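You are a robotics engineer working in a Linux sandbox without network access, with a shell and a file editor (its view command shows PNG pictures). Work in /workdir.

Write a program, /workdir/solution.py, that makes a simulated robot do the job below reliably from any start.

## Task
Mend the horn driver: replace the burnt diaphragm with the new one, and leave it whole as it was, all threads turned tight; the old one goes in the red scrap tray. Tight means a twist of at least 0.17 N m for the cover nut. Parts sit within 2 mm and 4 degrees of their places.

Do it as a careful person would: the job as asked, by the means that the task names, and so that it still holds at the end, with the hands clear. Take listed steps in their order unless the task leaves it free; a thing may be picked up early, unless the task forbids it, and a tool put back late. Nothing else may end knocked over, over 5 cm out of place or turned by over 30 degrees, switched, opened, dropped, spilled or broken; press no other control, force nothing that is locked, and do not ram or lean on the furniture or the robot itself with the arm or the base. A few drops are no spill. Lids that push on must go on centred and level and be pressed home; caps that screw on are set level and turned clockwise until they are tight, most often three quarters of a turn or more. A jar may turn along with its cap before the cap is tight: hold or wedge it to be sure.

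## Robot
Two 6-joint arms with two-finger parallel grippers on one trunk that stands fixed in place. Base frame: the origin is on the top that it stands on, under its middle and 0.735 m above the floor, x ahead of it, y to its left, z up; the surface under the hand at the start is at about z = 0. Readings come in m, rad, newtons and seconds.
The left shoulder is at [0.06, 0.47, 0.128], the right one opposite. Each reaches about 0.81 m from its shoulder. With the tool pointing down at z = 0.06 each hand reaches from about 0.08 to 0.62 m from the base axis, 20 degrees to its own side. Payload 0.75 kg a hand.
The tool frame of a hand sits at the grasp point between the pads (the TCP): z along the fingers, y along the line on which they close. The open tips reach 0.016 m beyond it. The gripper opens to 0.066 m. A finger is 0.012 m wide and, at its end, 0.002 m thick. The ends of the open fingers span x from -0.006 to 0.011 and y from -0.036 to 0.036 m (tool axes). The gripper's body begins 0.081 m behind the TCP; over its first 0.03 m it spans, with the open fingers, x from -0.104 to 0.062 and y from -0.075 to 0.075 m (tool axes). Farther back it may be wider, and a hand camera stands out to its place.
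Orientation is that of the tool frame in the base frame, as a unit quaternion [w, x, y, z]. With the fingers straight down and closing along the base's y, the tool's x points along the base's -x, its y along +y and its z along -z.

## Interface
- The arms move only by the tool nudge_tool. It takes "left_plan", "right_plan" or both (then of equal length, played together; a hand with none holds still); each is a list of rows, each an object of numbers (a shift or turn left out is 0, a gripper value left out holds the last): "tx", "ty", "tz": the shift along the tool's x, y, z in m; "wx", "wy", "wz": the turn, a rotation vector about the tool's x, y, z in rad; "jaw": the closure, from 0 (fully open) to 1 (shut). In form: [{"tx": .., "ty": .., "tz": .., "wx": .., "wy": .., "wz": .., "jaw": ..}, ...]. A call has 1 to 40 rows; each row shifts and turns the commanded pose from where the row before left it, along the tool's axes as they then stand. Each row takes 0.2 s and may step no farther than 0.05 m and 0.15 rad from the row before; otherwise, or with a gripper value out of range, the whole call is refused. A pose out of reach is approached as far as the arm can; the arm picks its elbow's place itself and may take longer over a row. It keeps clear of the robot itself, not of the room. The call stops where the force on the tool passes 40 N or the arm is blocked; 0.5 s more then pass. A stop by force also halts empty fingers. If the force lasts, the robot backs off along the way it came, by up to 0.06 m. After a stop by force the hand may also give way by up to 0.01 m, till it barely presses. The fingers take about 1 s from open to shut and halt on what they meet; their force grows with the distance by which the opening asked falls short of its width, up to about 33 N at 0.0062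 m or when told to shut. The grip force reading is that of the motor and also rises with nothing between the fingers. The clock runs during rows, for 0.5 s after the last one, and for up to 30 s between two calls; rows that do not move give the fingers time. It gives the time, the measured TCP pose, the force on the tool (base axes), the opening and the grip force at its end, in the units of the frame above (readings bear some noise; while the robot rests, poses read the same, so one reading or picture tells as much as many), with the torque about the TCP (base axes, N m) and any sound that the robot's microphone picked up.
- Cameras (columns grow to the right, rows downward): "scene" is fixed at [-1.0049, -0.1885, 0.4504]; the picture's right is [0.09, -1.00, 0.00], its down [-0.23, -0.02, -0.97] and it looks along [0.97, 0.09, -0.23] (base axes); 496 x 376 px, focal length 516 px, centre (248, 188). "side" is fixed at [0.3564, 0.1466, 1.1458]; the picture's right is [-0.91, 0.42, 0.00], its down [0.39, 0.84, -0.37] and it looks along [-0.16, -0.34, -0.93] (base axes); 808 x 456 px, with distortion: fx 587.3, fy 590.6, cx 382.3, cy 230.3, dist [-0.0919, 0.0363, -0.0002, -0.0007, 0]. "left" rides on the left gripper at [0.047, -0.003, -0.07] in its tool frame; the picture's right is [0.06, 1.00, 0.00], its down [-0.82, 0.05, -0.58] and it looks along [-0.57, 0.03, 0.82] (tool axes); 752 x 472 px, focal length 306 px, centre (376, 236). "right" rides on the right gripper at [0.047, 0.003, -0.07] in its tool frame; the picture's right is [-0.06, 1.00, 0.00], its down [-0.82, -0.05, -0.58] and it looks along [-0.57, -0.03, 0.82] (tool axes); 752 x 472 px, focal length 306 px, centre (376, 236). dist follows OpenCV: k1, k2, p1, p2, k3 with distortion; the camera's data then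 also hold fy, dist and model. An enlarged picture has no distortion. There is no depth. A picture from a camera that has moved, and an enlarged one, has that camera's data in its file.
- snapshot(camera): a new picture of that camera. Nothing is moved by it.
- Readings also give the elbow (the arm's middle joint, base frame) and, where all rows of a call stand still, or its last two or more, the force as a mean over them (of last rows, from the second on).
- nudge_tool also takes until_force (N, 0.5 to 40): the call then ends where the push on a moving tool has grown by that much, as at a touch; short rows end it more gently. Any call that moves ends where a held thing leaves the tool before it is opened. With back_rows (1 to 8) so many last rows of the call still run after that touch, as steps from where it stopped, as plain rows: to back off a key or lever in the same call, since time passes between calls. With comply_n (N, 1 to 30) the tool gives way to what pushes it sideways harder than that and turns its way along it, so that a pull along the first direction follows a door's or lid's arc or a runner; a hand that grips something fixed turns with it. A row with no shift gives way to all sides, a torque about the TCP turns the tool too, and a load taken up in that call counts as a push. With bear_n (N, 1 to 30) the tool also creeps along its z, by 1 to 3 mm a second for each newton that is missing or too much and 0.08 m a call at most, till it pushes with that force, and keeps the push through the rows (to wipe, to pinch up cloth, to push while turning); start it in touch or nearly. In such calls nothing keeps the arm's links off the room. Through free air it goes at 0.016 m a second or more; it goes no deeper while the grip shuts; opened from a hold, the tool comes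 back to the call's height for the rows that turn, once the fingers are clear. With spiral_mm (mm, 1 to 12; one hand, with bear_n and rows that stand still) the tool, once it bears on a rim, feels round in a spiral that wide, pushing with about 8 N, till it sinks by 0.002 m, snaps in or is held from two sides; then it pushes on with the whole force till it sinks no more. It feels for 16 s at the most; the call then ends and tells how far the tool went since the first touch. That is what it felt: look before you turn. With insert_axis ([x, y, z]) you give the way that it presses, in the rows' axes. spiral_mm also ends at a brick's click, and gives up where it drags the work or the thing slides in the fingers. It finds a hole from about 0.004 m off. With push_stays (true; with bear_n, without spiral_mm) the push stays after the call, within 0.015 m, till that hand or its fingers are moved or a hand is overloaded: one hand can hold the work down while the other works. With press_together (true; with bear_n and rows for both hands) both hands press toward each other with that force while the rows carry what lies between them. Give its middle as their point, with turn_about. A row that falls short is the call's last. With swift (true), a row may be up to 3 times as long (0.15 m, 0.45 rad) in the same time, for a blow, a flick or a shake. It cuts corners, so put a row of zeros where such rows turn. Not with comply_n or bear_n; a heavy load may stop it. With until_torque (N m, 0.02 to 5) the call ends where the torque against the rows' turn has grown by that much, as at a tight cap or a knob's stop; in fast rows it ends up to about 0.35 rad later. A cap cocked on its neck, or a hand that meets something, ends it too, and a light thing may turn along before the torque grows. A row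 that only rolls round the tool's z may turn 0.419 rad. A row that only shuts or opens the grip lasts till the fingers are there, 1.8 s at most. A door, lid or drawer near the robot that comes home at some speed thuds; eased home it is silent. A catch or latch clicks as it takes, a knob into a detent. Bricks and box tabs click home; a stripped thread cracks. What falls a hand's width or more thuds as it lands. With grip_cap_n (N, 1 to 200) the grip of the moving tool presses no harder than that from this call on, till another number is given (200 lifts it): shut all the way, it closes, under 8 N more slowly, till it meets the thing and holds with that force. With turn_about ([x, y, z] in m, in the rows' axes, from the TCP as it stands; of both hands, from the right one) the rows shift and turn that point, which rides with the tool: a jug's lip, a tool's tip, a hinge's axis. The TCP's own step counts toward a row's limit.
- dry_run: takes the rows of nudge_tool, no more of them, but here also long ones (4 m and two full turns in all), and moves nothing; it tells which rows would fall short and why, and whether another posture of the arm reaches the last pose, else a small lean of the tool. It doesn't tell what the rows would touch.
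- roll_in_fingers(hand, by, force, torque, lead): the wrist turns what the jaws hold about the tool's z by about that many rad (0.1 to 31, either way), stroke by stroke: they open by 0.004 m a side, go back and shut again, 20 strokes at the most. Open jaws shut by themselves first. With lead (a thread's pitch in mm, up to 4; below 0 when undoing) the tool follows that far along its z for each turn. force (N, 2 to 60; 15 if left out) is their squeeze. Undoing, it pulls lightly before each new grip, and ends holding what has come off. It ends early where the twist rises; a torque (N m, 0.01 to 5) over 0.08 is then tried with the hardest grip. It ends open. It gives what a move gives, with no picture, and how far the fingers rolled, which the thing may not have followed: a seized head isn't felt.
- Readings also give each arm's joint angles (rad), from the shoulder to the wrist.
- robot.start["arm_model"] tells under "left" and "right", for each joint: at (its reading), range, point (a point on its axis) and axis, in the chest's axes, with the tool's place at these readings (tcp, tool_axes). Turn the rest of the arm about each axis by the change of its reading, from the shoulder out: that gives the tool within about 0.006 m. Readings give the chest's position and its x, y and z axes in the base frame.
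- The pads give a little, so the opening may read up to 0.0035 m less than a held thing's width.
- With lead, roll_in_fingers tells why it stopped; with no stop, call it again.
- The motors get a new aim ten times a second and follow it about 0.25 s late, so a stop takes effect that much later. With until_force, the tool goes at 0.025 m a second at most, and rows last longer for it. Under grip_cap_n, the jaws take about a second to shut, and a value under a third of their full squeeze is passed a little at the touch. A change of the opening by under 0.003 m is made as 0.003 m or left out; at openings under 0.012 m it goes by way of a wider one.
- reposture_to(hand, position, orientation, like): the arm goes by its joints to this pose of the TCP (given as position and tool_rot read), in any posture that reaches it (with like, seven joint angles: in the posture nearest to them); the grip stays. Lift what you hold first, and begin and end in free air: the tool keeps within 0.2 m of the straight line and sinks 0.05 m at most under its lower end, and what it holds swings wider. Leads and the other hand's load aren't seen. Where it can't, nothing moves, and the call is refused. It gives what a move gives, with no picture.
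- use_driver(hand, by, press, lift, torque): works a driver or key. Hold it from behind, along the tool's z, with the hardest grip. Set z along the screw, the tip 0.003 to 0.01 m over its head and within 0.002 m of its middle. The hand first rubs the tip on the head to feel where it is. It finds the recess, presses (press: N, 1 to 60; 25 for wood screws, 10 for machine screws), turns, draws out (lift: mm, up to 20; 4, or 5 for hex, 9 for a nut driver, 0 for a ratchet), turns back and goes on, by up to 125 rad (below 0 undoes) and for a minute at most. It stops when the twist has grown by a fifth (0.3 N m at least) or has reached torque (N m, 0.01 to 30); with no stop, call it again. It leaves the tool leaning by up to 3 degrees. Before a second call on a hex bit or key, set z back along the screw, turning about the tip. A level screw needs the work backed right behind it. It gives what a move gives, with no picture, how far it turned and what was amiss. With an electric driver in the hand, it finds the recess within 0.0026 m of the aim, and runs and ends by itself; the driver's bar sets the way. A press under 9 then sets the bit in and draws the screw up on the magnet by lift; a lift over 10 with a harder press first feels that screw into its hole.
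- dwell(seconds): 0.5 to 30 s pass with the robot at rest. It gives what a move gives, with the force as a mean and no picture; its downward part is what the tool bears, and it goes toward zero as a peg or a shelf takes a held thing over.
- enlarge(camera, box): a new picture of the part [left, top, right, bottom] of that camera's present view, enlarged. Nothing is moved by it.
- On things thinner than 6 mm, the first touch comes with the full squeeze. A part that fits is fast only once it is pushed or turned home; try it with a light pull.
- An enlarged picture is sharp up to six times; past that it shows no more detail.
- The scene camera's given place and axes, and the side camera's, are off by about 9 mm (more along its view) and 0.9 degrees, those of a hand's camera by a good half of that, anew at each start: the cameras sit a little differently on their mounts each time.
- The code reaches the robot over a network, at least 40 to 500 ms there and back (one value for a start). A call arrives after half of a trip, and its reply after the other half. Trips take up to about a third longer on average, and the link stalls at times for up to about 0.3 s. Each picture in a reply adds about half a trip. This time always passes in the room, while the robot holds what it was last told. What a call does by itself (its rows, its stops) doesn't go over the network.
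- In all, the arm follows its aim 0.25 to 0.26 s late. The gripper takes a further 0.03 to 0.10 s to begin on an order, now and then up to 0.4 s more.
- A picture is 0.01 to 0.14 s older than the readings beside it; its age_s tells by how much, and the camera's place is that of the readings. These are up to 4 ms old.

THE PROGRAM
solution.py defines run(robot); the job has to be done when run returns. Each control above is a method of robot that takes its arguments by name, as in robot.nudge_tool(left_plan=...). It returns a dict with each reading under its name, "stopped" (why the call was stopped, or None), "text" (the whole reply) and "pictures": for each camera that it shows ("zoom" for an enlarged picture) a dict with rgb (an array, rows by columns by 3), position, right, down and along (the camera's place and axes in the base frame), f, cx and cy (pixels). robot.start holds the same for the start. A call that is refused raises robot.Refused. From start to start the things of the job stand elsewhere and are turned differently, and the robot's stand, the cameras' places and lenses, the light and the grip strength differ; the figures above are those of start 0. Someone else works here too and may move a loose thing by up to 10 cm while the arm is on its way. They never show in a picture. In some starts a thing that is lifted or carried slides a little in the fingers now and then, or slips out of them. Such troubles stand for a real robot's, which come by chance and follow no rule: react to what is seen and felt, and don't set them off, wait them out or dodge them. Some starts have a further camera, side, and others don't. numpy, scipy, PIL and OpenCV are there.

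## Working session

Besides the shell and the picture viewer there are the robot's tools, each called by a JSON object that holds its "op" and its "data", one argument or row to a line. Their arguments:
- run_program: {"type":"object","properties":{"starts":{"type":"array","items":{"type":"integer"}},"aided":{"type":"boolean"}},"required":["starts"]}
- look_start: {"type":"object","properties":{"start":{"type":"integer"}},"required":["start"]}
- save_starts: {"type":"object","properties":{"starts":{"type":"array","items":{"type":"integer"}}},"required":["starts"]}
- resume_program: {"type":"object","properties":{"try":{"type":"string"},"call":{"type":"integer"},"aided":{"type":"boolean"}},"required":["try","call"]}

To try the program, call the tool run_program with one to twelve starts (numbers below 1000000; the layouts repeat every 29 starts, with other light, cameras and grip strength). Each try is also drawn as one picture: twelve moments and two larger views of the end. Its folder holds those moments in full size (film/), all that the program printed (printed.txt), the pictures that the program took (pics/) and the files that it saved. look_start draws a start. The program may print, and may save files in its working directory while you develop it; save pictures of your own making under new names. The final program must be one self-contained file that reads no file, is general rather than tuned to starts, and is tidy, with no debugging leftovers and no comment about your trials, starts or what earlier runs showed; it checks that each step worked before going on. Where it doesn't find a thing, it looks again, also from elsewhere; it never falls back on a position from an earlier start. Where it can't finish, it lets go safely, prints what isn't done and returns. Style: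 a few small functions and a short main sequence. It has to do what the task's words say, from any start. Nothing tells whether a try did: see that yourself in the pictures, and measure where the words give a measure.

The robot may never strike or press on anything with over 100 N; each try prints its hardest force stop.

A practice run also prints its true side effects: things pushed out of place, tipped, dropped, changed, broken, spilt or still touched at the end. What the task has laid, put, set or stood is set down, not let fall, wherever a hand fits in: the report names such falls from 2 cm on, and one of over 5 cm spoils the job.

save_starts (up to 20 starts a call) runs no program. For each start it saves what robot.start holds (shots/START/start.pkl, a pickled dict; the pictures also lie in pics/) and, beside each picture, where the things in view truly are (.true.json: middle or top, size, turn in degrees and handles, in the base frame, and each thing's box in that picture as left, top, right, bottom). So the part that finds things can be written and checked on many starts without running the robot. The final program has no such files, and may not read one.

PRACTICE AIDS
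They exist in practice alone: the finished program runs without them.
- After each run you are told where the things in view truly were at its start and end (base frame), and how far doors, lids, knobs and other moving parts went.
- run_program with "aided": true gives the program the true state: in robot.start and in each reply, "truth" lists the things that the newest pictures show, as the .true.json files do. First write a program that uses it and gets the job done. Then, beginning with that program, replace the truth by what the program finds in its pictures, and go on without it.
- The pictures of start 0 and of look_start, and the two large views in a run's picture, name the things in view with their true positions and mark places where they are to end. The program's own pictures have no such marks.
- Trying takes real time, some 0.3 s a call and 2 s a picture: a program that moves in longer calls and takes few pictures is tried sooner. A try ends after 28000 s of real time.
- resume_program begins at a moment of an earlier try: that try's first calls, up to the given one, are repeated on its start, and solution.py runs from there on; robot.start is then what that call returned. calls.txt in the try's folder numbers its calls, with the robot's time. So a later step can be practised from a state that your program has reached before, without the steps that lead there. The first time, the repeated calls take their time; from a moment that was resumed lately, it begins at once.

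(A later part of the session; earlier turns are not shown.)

```bash
cd /workdir && cat old/src1/tlib.py old/src1/t3.py old/src1/t4.py old/src1/t5.py old/src1/t6.py
```

```text
def room(m): return Shape(np.zeros((0, 6)), m.solids)
def mask_part(view, model, frame):
    for x, y, r, foot, top in model.solids:
        view.mask(carried(frame, np.vstack([rim(r, z, x, 16)[:, :3] for z in (foot, top)])), 5)
def held_fit(hand, view, model, held):
    guess = hand.pose @ held
    yaws = np.arange(-15, 15, 3)*DEG if model is NUT else (0,)
    f, m = fit([view], model, view.search(model, guess, grid(4, 4, 0.5, 1), yaws), guess, spread(5, 5, 2, 50 if model is NUT else 3))
    new = inv(hand.pose) @ f
    print(view.k, 'held', round(m, 2), new[:3, 3]*1e3, 'axis', new[:2, 2]/DEG)
    return new
def fix(hand, driver, model, part=None, held=None, wide=False):
    view = hand.look()
    if part is not None:
        held = held_fit(hand, view, part, held); mask_part(view, part, hand.pose @ held)
    guess = view.search(model, driver, grid(24, 10, 1.5, 5), np.arange(-6, 7, 2)*DEG) if wide else view.search(model, driver, grid(4, 2, 0.5, 1))
    seen, match = fit([view], model, guess, driver, spread(30, 30, 10, 10) if wide else spread(3, 3, 0.7, 0.7))
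    if match > 0.6: hand.correct(view, seen, driver)
    print(view.k, 'fix', round(match, 2), fmt(step_between(driver, seen)), ' err', fmt(hand.error))
    return held
def take(hand, model, frame, yaw, grip, gap, height):
    at = lambda f, z: hand_down(f[:3, 3] + (0, 0, z+grip+TIP), yaw)
    hand.jaws(gap)
    hand.travel(at(frame, 0.035), height)
    for z in (0.035, 0):
        view = hand.look()
        yaws = np.arange(-15, 15, 3)*DEG if model is NUT else (0,)
        f, m = fit([view], model, view.search(model, frame, grid(10, 6, 1, 2), yaws), frame, spread(10, 10, 2, 50 if model is NUT else 5))
        print(view.k, 'part', round(m, 2), fmt(step_between(frame, f))); frame = f
        if z or norm(step_between(hand.pose, at(frame, 0))[:3]) > 1.5*MM: hand.go(at(frame, 0), 1*MM, 1*MM, 4)
    held = inv(hand.pose) @ frame
    hand.jaws(0); state(hand, 'grip', at(frame, 0))
    hand.toward(at(frame, 0.02), pace=4*MM); state(hand, 'lift', at(frame, 0.02))
    return held_fit(hand, hand.look(), model, held)
def carry_pose(hand, target, held, yaw, free):
    goal = target @ inv(held)
    if free: goal = yawed(target[:3, 3], yaw - yaw_of(goal)) @ pose(-target[:3, 3]) @ goal
    return goal
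def seat(hand, driver, body, model, target, held, yaw, lead_in, height):
    goal = lambda z: carry_pose(hand, raised(target, z), held, yaw, model is not COVER)
    hand.travel(goal(lead_in + 0.012), height)
    held = fix(hand, driver, body, model, held)
    for k in range(3):
        hand.go(goal(lead_in + 0.002), 0.5*MM, 1*MM, 4)
        held = fix(hand, driver, body, model, held)
        miss = step_between(hand.pose, goal(lead_in + 0.002)); print('  miss', fmt(miss))
        if norm(miss[:2]) < 0.6*MM: break
    hand.toward(goal(-0.001), pace=2*MM, touching=True); state(hand, 'down', goal(0))
    held = fix(hand, driver, body, model, held); print('  SEATED', fmt(step_between(target, hand.pose @ held)))
    return held, goal
def fix(hand, driver, model, wide=False):
    view = hand.look()
    guess = view.search(model, driver, grid(24, 10, 1.5, 5), np.arange(-6, 7, 2)*DEG) if wide else view.search(model, driver, grid(4, 2, 0.5, 1))
    seen, match = fit([view], model, guess, driver, spread(30, 30, 10, 10))
    if match > 0.6: hand.correct(view, seen, driver)
    print(view.k, 'fix', round(match, 2), fmt(step_between(driver, seen)), ' err', fmt(hand.error))
    return view
def main(robot):
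    hand = Hand(robot)
    T = {t['name']: t for t in robot.start['truth']}
    driver = yawed(np.array(T['back cover']['centre'])*[1,1,0], -45*DEG)
    WHOLE = joined(joined(BODY, COVER, SEAT), NUT_ROOM, *NUT_SEATS)
    hand.go(hand_down(carried(driver, (-0.03, -0.12, 0.2)), -45*DEG))
    print(hand.calibrate(), fmt(step_between(hand.given_mount, hand.mount)))
    for side in (0, 1):
        seat = driver @ NUT_SEATS[side]; yaw = (-45, 135)[side]
        at = lambda z, a=0: hand_down(np.r_[seat[:2, 3], z+TIP], (yaw+a)*DEG)
        hand.travel(at(0.17), 0.18); fix(hand, driver, WHOLE, True)
        hand.go(at(0.095, -30)); hand.jaws(0.033)
        fix(hand, driver, WHOLE)
        z = 0.0685; nut = seat.copy(); last = -1
        hand.go(at(z, -30), 0.7*MM, 1*MM, 5); state(hand, 'there', at(z, -30))
        for k in range(12):
            t0 = time.time()
            stroke = [dict(jaw=1)] + [dict(wz=-20*DEG, tz=-0.05*MM)]*3 + [dict(jaw=0.5)] + [dict(wz=20*DEG)]*3
            hand.play(stroke*5); state(hand, 'batch', at(z, -30))
            view = fix(hand, driver, WHOLE)
            g = view.search(NUT, nut, grid(1, 3, 0.5, 0.5), np.arange(-15, 15, 3)*DEG)
            f, m = fit([view], NUT, g, nut, spread(0.3, 5, 1, 50))
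            print('NUT', k, round(m, 2), fmt(step_between(seat, f)), round(time.time()-t0, 1))
            if m > 0.6: nut[2, 3] = f[2, 3]; z = f[2, 3] + 0.0025
            if nut[2, 3] < last + 0.3*MM: break
            last = nut[2, 3]
            miss = step_between(hand.pose, at(z, -30))
            if norm(miss[:2]) > 2*MM or abs(miss[2]) > 1.5*MM: hand.go(at(z, -30), 1*MM, 1*MM, 3); state(hand, 'recentred', at(z, -30))
        keep(hand, f'loose{side}', driver=driver)
        hand.go(at(z+0.001, 0), 0.7*MM, 1*MM, 4); hand.jaws(0); state(hand, 'grip', at(z+0.001))
        hand.look()
        hand.shift(np.r_[0, 0, 0.02, 0, 0, 0], pace=4*MM); state(hand, 'lift', at(z))
        view = fix(hand, driver, WHOLE)
        guess = yawed(carried(hand.pose, (0, 0, TIP+0.0035)), 0)
        f, m = fit([view], NUT, view.search(NUT, guess, grid(4, 4, 0.5, 1), np.arange(-15, 15, 3)*DEG), guess, spread(5, 5, 3, 50))
        held = inv(hand.pose) @ f; print('held', round(m, 2), held[:3, 3]*1e3, held[:3, 2])
        park = carried(driver, ((-0.05, -0.2), (0.0, -0.2))[side] + (0,))
        goal = hand_down(np.r_[park[:2], held[2, 3]], yaw*DEG)
        hand.travel(raised(goal, 0.015), 0.125); hand.look()
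        hand.toward(raised(goal, -0.003), pace=4*MM, touching=True); state(hand, 'down', goal)
        hand.jaws(0.04); hand.go(raised(goal, 0.05)); hand.look(); print(truth(robot, 'cover nut'), park)
        keep(hand, f'parked{side}', driver=driver)
    BARE = joined(BODY, COVER, SEAT)
    at = lambda z, a=0, x=0, y=0: hand_down(carried(driver, (x, y, z+TIP)), (-45+a)*DEG)
    hand.jaws(OPEN)
    hand.travel(at(0.12, 180), 0.14); fix(hand, driver, BARE, True)
    for a in (135, 90, 45, 0):
        hand.go(at(0.11, a)); v = fix(hand, driver, BARE); hand.look(carried(driver, [(x, y, 0.07) for x in (-.058, .058) for y in (-.035, .035)]))
    hand.go(at(0.070), 0.7*MM, 1*MM, 4); fix(hand, driver, BARE)
    keep(hand, 'cover', driver=driver)
    hand.jaws(0); state(hand, 'grip', at(0.070)); hand.look()
    hand.shift(np.r_[0, 0, 0.03, 0, 0, 0], pace=3*MM); state(hand, 'lift', at(0.070)); hand.look()
    goal = at(0.010, 0, 0.0, -0.14)
    hand.travel(raised(goal, 0.015), 0.125); hand.look()
    hand.toward(raised(goal, -0.003), pace=4*MM, touching=True); state(hand, 'down', goal)
    hand.jaws(OPEN); hand.go(raised(goal, 0.06)); hand.look(); print(truth(robot, 'back cover'))
    hand.travel(at(0.11), 0.13)
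    for a in (0, 45, 90, 135, 180):
        hand.go(at(0.10, a)); v = fix(hand, driver, BODY); hand.look(carried(driver, [(x, y, 0.07) for x in (-.05, .05) for y in (-.03, .03)]))
    print(robot.log[-1][2].get('truth'))
    keep(hand, 'open', driver=driver)
def room(m): return Shape(np.zeros((0, 6)), m.solids)
def mask_part(view, model, frame):
    for x, y, r, foot, top in model.solids:
        view.mask(carried(frame, np.vstack([rim(r, z, x, 16)[:, :3] for z in (foot, top)])), 5)
def held_fit(hand, view, model, held):
    guess = hand.pose @ held
    yaws = np.arange(-15, 15, 3)*DEG if model is NUT else (0,)
    f, m = fit([view], model, view.search(model, guess, grid(4, 4, 0.5, 1), yaws), guess, spread(5, 5, 2, 50 if model is NUT else 3))
    new = inv(hand.pose) @ f
    print(view.k, 'held', round(m, 2), new[:3, 3]*1e3, 'axis', new[:2, 2]/DEG)
    return new
def fix(hand, driver, model, part=None, held=None, wide=False):
    view = hand.look()
    if part is not None:
        held = held_fit(hand, view, part, held); mask_part(view, part, hand.pose @ held)
    guess = view.search(model, driver, grid(24, 10, 1.5, 5), np.arange(-6, 7, 2)*DEG) if wide else view.search(model, driver, grid(4, 2, 0.5, 1))
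    seen, match = fit([view], model, guess, driver, spread(30, 30, 10, 10) if wide else spread(3, 3, 0.7, 0.7))
    if match > 0.6: hand.correct(view, seen, driver)
    print(view.k, 'fix', round(match, 2), fmt(step_between(driver, seen)), ' err', fmt(hand.error))
    return held
def take(hand, model, frame, yaw, grip, gap, height):
    at = lambda f, z: hand_down(f[:3, 3] + (0, 0, z+grip+TIP), yaw)
    hand.jaws(gap)
    hand.travel(at(frame, 0.035), height)
    for z in (0.035, 0):
        view = hand.look()
        yaws = np.arange(-15, 15, 3)*DEG if model is NUT else (0,)
        f, m = fit([view], model, view.search(model, frame, grid(10, 6, 1, 2), yaws), frame, spread(10, 10, 2, 50 if model is NUT else 5))
        print(view.k, 'part', round(m, 2), fmt(step_between(frame, f))); frame = f
        if z or norm(step_between(hand.pose, at(frame, 0))[:3]) > 1.5*MM: hand.go(at(frame, 0), 1*MM, 1*MM, 4)
    held = inv(hand.pose) @ frame
    hand.jaws(0); state(hand, 'grip', at(frame, 0))
    hand.toward(at(frame, 0.02), pace=4*MM); state(hand, 'lift', at(frame, 0.02))
    return held_fit(hand, hand.look(), model, held)
def carry_pose(hand, target, held, yaw, free):
    goal = target @ inv(held)
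    if free: goal = yawed(target[:3, 3], yaw - yaw_of(goal)) @ pose(-target[:3, 3]) @ goal
    return goal
def seat(hand, driver, body, model, target, held, yaw, lead_in, height):
    goal = lambda z: carry_pose(hand, raised(target, z), held, yaw, model is not COVER)
    hand.travel(goal(lead_in + 0.012), height)
    held = fix(hand, driver, body, model, held)
    for k in range(3):
        hand.go(goal(lead_in + 0.002), 0.5*MM, 1*MM, 4)
        held = fix(hand, driver, body, model, held)
        miss = step_between(hand.pose, goal(lead_in + 0.002)); print('  miss', fmt(miss))
        if norm(miss[:2]) < 0.6*MM: break
    hand.toward(goal(-0.001), pace=2*MM, touching=True); state(hand, 'down', goal(0))
    held = fix(hand, driver, body, model, held); print('  SEATED', fmt(step_between(target, hand.pose @ held)))
    return held, goal
def main(robot):
    hand, s = restore(robot, '009_start5', 'open'); driver = s['driver']
    SD = driver @ pose((0, 0, 0.053))
    held = take(hand, DIAPHRAGM, SD, 135*DEG, 0.009, 0.062, 0.12)
    goal = carry_pose(hand, pose((0.364, -0.308, 0.004)), held, 135*DEG, True)
    hand.travel(raised(goal, 0.04), 0.12); hand.look()
    hand.toward(goal, pace=4*MM, touching=True); state(hand, 'down', goal)
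    hand.jaws(0.062); hand.go(raised(goal, 0.06)); hand.look(); print(truth(robot, 'burnt diaphragm'))
    at = lambda z, a=0, x=0, y=0: hand_down(carried(driver, (x, y, z+TIP)), (-45+a)*DEG)
    hand.travel(at(0.10, 180), 0.13)
    for a in (180, 90, 0):
        hand.go(at(0.10, a)); fix(hand, driver, BODY); hand.look(carried(driver, [(x, y, 0.06) for x in (-.03, .03) for y in (-.03, .03)]))
    keep(hand, 'bare', driver=driver)
    held = take(hand, DIAPHRAGM, pose((0.069, -0.08, 0)), -45*DEG, 0.009, OPEN, 0.13)
    keep(hand, 'new', driver=driver, held=held)
    held, goal = seat(hand, driver, BODY, DIAPHRAGM, SD, held, -45*DEG, 0.007, 0.125)
    hand.jaws(0.062); hand.go(goal(0.03)); hand.look(); print(truth(robot, 'new diaphragm'))
    keep(hand, 'fitted', driver=driver)
    held = take(hand, COVER, yawed((0.116, -0.244, 0), -46*DEG), -46*DEG, 0.010, OPEN, 0.13)
    held, goal = seat(hand, driver, joined(BODY, room(DIAPHRAGM), SD), COVER, driver @ SEAT, held, -45*DEG, 0.014, 0.125)
    hand.jaws(OPEN); hand.go(goal(0.03)); hand.look(); print(truth(robot, 'back cover'))
    keep(hand, 'covered', driver=driver)
    held = take(hand, NUT, pose((0.037, -0.252, 0)), -45*DEG, 0.003, 0.04, 0.13)
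    keep(hand, 'nut', driver=driver, held=held)
    held, goal = seat(hand, driver, joined(BODY, room(COVER), SEAT), NUT, raised(driver @ NUT_SEATS[0], 0.006), held, -45*DEG, 0.002, 0.125)
    print(truth(robot, 'cover nut'))
    keep(hand, 'onstud', driver=driver, held=held)
def room(m): return Shape(np.zeros((0, 6)), m.solids)
def mask_part(view, model, frame):
    for x, y, r, foot, top in model.solids:
        view.mask(carried(frame, np.vstack([rim(r, z, x, 16)[:, :3] for z in (foot, top)])), 5)
def held_fit(hand, view, model, held):
    guess = hand.pose @ held
    yaws = np.arange(-15, 15, 3)*DEG if model is NUT else (0,)
    f, m = fit([view], model, view.search(model, guess, grid(4, 4, 0.5, 1), yaws), guess, spread(5, 5, 2, 50 if model is NUT else 3))
    new = inv(hand.pose) @ f
    if m < 0.8: print(view.k, 'held', round(m, 2), new[:3, 3]*1e3, 'axis', new[:2, 2]/DEG)
    return new
def fix(hand, driver, model, part=None, held=None, wide=False):
    view = hand.look()
    if part is not None:
        held = held_fit(hand, view, part, held); mask_part(view, part, hand.pose @ held)
    guess = view.search(model, driver, grid(24, 10, 1.5, 5), np.arange(-6, 7, 2)*DEG) if wide else view.search(model, driver, grid(4, 2, 0.5, 1))
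    seen, match = fit([view], model, guess, driver, spread(30, 30, 10, 10) if wide else spread(3, 3, 0.7, 0.7))
    if match > 0.6: hand.correct(view, seen, driver)
    if match < 0.8: print(view.k, 'fix', round(match, 2), fmt(step_between(driver, seen)), ' err', fmt(hand.error))
    return held
def take(hand, model, frame, yaw, grip, gap, height):
    at = lambda f, z: hand_down(f[:3, 3] + (0, 0, z+grip+TIP), yaw)
    hand.jaws(gap)
    hand.travel(at(frame, 0.035), height)
    for z in (0.035, 0):
        view = hand.look()
        yaws = np.arange(-15, 15, 3)*DEG if model is NUT else (0,)
        f, m = fit([view], model, view.search(model, frame, grid(10, 6, 1, 2), yaws), frame, spread(10, 10, 2, 50 if model is NUT else 5))
        print(view.k, 'part', round(m, 2), fmt(step_between(frame, f))); frame = f
        if z or norm(step_between(hand.pose, at(frame, 0))[:3]) > 1.5*MM: hand.go(at(frame, 0), 1*MM, 1*MM, 4)
    held = inv(hand.pose) @ frame
    hand.jaws(0); state(hand, 'grip', at(frame, 0))
    hand.toward(at(frame, 0.02), pace=4*MM); state(hand, 'lift', at(frame, 0.02))
    return held_fit(hand, hand.look(), model, held)
def carry_pose(hand, target, held, yaw, free):
    goal = target @ inv(held)
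    if free: goal = yawed(target[:3, 3], yaw - yaw_of(goal)) @ pose(-target[:3, 3]) @ goal
    return goal
def seat(hand, driver, body, model, target, held, yaw, lead_in, height):
    goal = lambda z: carry_pose(hand, raised(target, z), held, yaw, model is not COVER)
    hand.travel(goal(lead_in + 0.012), height)
    held = fix(hand, driver, body, model, held)
    for k in range(3):
        hand.go(goal(lead_in + 0.002), 0.5*MM, 1*MM, 4)
        held = fix(hand, driver, body, model, held)
        miss = step_between(hand.pose, goal(lead_in + 0.002)); print('  miss', fmt(miss))
        if norm(miss[:2]) < 0.6*MM: break
    hand.toward(goal(-0.001), pace=2*MM, touching=True); state(hand, 'down', goal(0))
    held = fix(hand, driver, body, model, held); print('  SEATED', fmt(step_between(target, hand.pose @ held)))
    return held, goal

def nut_height(hand, driver, seat, nut):
    fix(hand, driver, joined(joined(BODY, room(COVER), SEAT), NUT_ROOM, *NUT_SEATS)); view = hand.robot.views[-1]
    g = view.search(NUT, nut, grid(1, 3, 0.5, 0.5), np.arange(-15, 15, 3)*DEG)
    f, m = fit([view], NUT, g, nut, spread(0.5, 5, 1, 50))
    print(view.k, 'NUT', round(m, 2), fmt(step_between(seat, f)))
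    return raised(seat, f[2, 3] - seat[2, 3])
def main(robot):
    hand, s = restore(robot, '010_start5', 'nut'); driver, held = s['driver'], s['held']
    body = joined(BODY, room(COVER), SEAT); seat = driver @ NUT_SEATS[0]; target = raised(seat, 0.006)
    goal = lambda z, d=(0, 0): pose((d[0], d[1], 0)) @ carry_pose(hand, raised(target, z), held, -15*DEG, True)
    where = lambda: ((hand.pose @ held) - target)[:3, 3]*1e3
    hand.travel(goal(0.015), 0.125)
    held = fix(hand, driver, body, NUT, held)
    rng = np.random.default_rng(0)
    for trial, r in enumerate((0, 0, 0, 0, 2, 2, 2.5, 2, 3, 0)):
        a = rng.uniform(0, 6.28); d = r*MM*np.array([np.cos(a), np.sin(a)])
        hand.toward(goal(0.006, d), pace=2*MM)
        held = fix(hand, driver, body, NUT, held); print('TRIAL', trial, r, 'hover', where())
        if trial in (7, 8):
            hand.toward(goal(0.002, d), pace=2*MM)
            hand.play([{}]*5, bear_n=8, spiral_mm=3); state(hand, 'spiral')
            held = fix(hand, driver, body, NUT, held); print('   at', where(), held[:3, 3]*1e3)
        else:
            hand.toward(goal(-0.001, d), pace=2*MM, touching=True)
            for k in range(6):
                held = fix(hand, driver, body, NUT, held); w = where(); print('   at', w, held[:3, 3]*1e3, hand.reply['right_ft_force'])
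                if w[2] < 0.8 and norm(w[:2]) < 0.6: break
                hand.toward(goal(-0.001, -w[:2]/norm(w[:2])*MM*(norm(w[:2]) > 0.6)*(1+k)), pace=1*MM, touching=True)
        if trial < 9:
            hand.play([dict(wz=-10*DEG)]*2, touching=True)
            hand.toward(raised(hand.pose, 0.016), pace=4*MM); hand.go(goal(0.013), tries=1)
            held = fix(hand, driver, body, NUT, held); print('   up', where())
    keep(hand, 'on', driver=driver, held=held)
    at = lambda z, a=0: hand_down(np.r_[seat[:2, 3], z+0.0025+TIP], (-45+a)*DEG)
    hand.play([dict(wz=20*DEG)]*3, touching=True); state(hand, 'first')
    nut = target
    nut = nut_height(hand, driver, seat, nut)
    hand.jaws(0.033); nut = nut_height(hand, driver, seat, nut)
    hand.go(at(nut[2, 3], 30), 1*MM, 1*MM, 3)
    stroke = [dict(jaw=1)] + [dict(wz=20*DEG, tz=0.05*MM)]*3 + [{}, dict(jaw=0.5)] + [dict(wz=-20*DEG)]*3
    for k in range(14):
        left = (nut[2, 3] - seat[2, 3])/MM
        count = min(4, int((left - 0.2)*6))
        if count < 1: break
        hand.play(stroke*(1 if k < 2 else count)); state(hand, 'batch', at(nut[2, 3], 30))
        nut = nut_height(hand, driver, seat, nut)
        miss = step_between(hand.pose, at(nut[2, 3], 30))
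        if norm(miss[:2]) > 2*MM or abs(miss[2]) > 1.5*MM: hand.go(at(nut[2, 3], 30), 1*MM, 1*MM, 3)
    keep(hand, 'near', driver=driver, nut=nut)
    for k in range(5):
        hand.jaws(0); state(hand, 'shut', at(nut[2, 3], 30))
        stopped = hand.play([dict(wz=3*DEG)]*20, until_torque=0.25); state(hand, 'tighten', at(nut[2, 3], 30))
        if stopped: hand.play([{}]*3); state(hand, 'hold', at(nut[2, 3], 30))
        hand.jaws(0.033); nut = nut_height(hand, driver, seat, nut); print(truth(robot, 'cover nut')[:1])
        hand.go(at(nut[2, 3], 30), 1*MM, 1*MM, 3)
    keep(hand, 'tight', driver=driver, nut=nut)
def room(m): return Shape(np.zeros((0, 6)), m.solids)
def mask_part(view, model, frame):
    for x, y, r, foot, top in model.solids:
        view.mask(carried(frame, np.vstack([rim(r, z, x, 16)[:, :3] for z in (foot, top)])), 5)
def held_fit(hand, view, model, held):
    guess = hand.pose @ held
    yaws = np.arange(-15, 15, 3)*DEG if model is NUT else (0,)
    f, m = fit([view], model, view.search(model, guess, grid(4, 4, 0.5, 1), yaws), guess, spread(5, 5, 2, 50 if model is NUT else 3))
    new = inv(hand.pose) @ f
    if m < 0.8: print(view.k, 'held', round(m, 2), new[:3, 3]*1e3, 'axis', new[:2, 2]/DEG)
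    return new
def fix(hand, driver, model, part=None, held=None, wide=False):
    view = hand.look()
    if part is not None:
        held = held_fit(hand, view, part, held); mask_part(view, part, hand.pose @ held)
    guess = view.search(model, driver, grid(24, 10, 1.5, 5), np.arange(-6, 7, 2)*DEG) if wide else view.search(model, driver, grid(4, 2, 0.5, 1))
    seen, match = fit([view], model, guess, driver, spread(30, 30, 10, 10) if wide else spread(3, 3, 0.7, 0.7))
    if match > 0.6: hand.correct(view, seen, driver)
    if match < 0.8: print(view.k, 'fix', round(match, 2), fmt(step_between(driver, seen)), ' err', fmt(hand.error))
    return held
def take(hand, model, frame, yaw, grip, gap, height):
    at = lambda f, z: hand_down(f[:3, 3] + (0, 0, z+grip+TIP), yaw)
    hand.jaws(gap)
    hand.travel(at(frame, 0.035), height)
    for z in (0.035, 0):
        view = hand.look()
        yaws = np.arange(-15, 15, 3)*DEG if model is NUT else (0,)
        f, m = fit([view], model, view.search(model, frame, grid(10, 6, 1, 2), yaws), frame, spread(10, 10, 2, 50 if model is NUT else 5))
        print(view.k, 'part', round(m, 2), fmt(step_between(frame, f))); frame = f
        if z or norm(step_between(hand.pose, at(frame, 0))[:3]) > 1.5*MM: hand.go(at(frame, 0), 1*MM, 1*MM, 4)
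    held = inv(hand.pose) @ frame
    hand.jaws(0); state(hand, 'grip', at(frame, 0))
    hand.toward(at(frame, 0.02), pace=4*MM); state(hand, 'lift', at(frame, 0.02))
    return held_fit(hand, hand.look(), model, held)
def carry_pose(hand, target, held, yaw, free):
    goal = target @ inv(held)
    if free: goal = yawed(target[:3, 3], yaw - yaw_of(goal)) @ pose(-target[:3, 3]) @ goal
    return goal
def seat(hand, driver, body, model, target, held, yaw, lead_in, height):
    goal = lambda z: carry_pose(hand, raised(target, z), held, yaw, model is not COVER)
    hand.travel(goal(lead_in + 0.012), height)
    held = fix(hand, driver, body, model, held)
    for k in range(3):
        hand.go(goal(lead_in + 0.002), 0.5*MM, 1*MM, 4)
        held = fix(hand, driver, body, model, held)
        miss = step_between(hand.pose, goal(lead_in + 0.002)); print('  miss', fmt(miss))
        if norm(miss[:2]) < 0.6*MM: break
    hand.toward(goal(-0.001), pace=2*MM, touching=True); state(hand, 'down', goal(0))
    held = fix(hand, driver, body, model, held); print('  SEATED', fmt(step_between(target, hand.pose @ held)))
    return held, goal

def nut_height(hand, driver, seat, nut):
    fix(hand, driver, joined(joined(BODY, room(COVER), SEAT), NUT_ROOM, *NUT_SEATS)); view = hand.robot.views[-1]
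    g = view.search(NUT, nut, grid(1, 3, 0.5, 0.5), np.arange(-15, 15, 3)*DEG)
    f, m = fit([view], NUT, g, nut, spread(0.5, 5, 1, 50))
    print(view.k, 'NUT', round(m, 2), fmt(step_between(seat, f)))
    return raised(seat, f[2, 3] - seat[2, 3])

def main(robot):
    hand = Hand(robot)
    T = {t['name']: t for t in robot.start['truth']}
    driver = yawed(np.array(T['back cover']['centre'])*[1,1,0], -45*DEG)
    WHOLE = joined(joined(BODY, room(COVER), SEAT), NUT_ROOM, *NUT_SEATS)
    hand.go(hand_down(carried(driver, (-0.03, -0.12, 0.2)), -45*DEG)); hand.calibrate()
    seat = driver @ NUT_SEATS[0]
    at = lambda z, a=0: hand_down(np.r_[seat[:2, 3], z+TIP], (-45+a)*DEG)
    hand.travel(at(0.17), 0.18); fix(hand, driver, WHOLE, wide=True)
    hand.go(at(0.095, -15)); hand.jaws(0.033); fix(hand, driver, WHOLE)
    hand.go(at(0.0685, -15), 0.7*MM, 1*MM, 5)
    def steps(n, d, tag):
        out = []
        for k in range(n):
            hand.play([dict(wz=d*DEG)], touching=True); r = hand.reply
            out.append(f"{-hand.wrist/DEG - w0:.1f}:{r['right_ft_torque'][2]:.2f}" + ''.join(f'[{x}]' for x in extra(r)))
        hand.look(); print(tag, ' '.join(out), 'gap', hand.gap, hand.reply['right_finger_force'], 'nut', truth(robot, 'cover nut')[0][1] + 45)
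    w0 = -hand.wrist/DEG
    steps(3, 1.5, 'free cw'); steps(3, -1.5, 'free ccw')
    hand.jaws(0)
    steps(10, -1.5, 'undo'); steps(10, -3, 'undo')
    steps(10, 3, 'do'); steps(10, 1.5, 'do')
    for k in range(3): steps(5, 1.5, 'more')
    hand.jaws(0.033); hand.go(at(0.0685, 15)); hand.jaws(0)
    for k in range(4): steps(5, 2, 'again')
    hand.jaws(0.033); hand.go(at(0.1))
```

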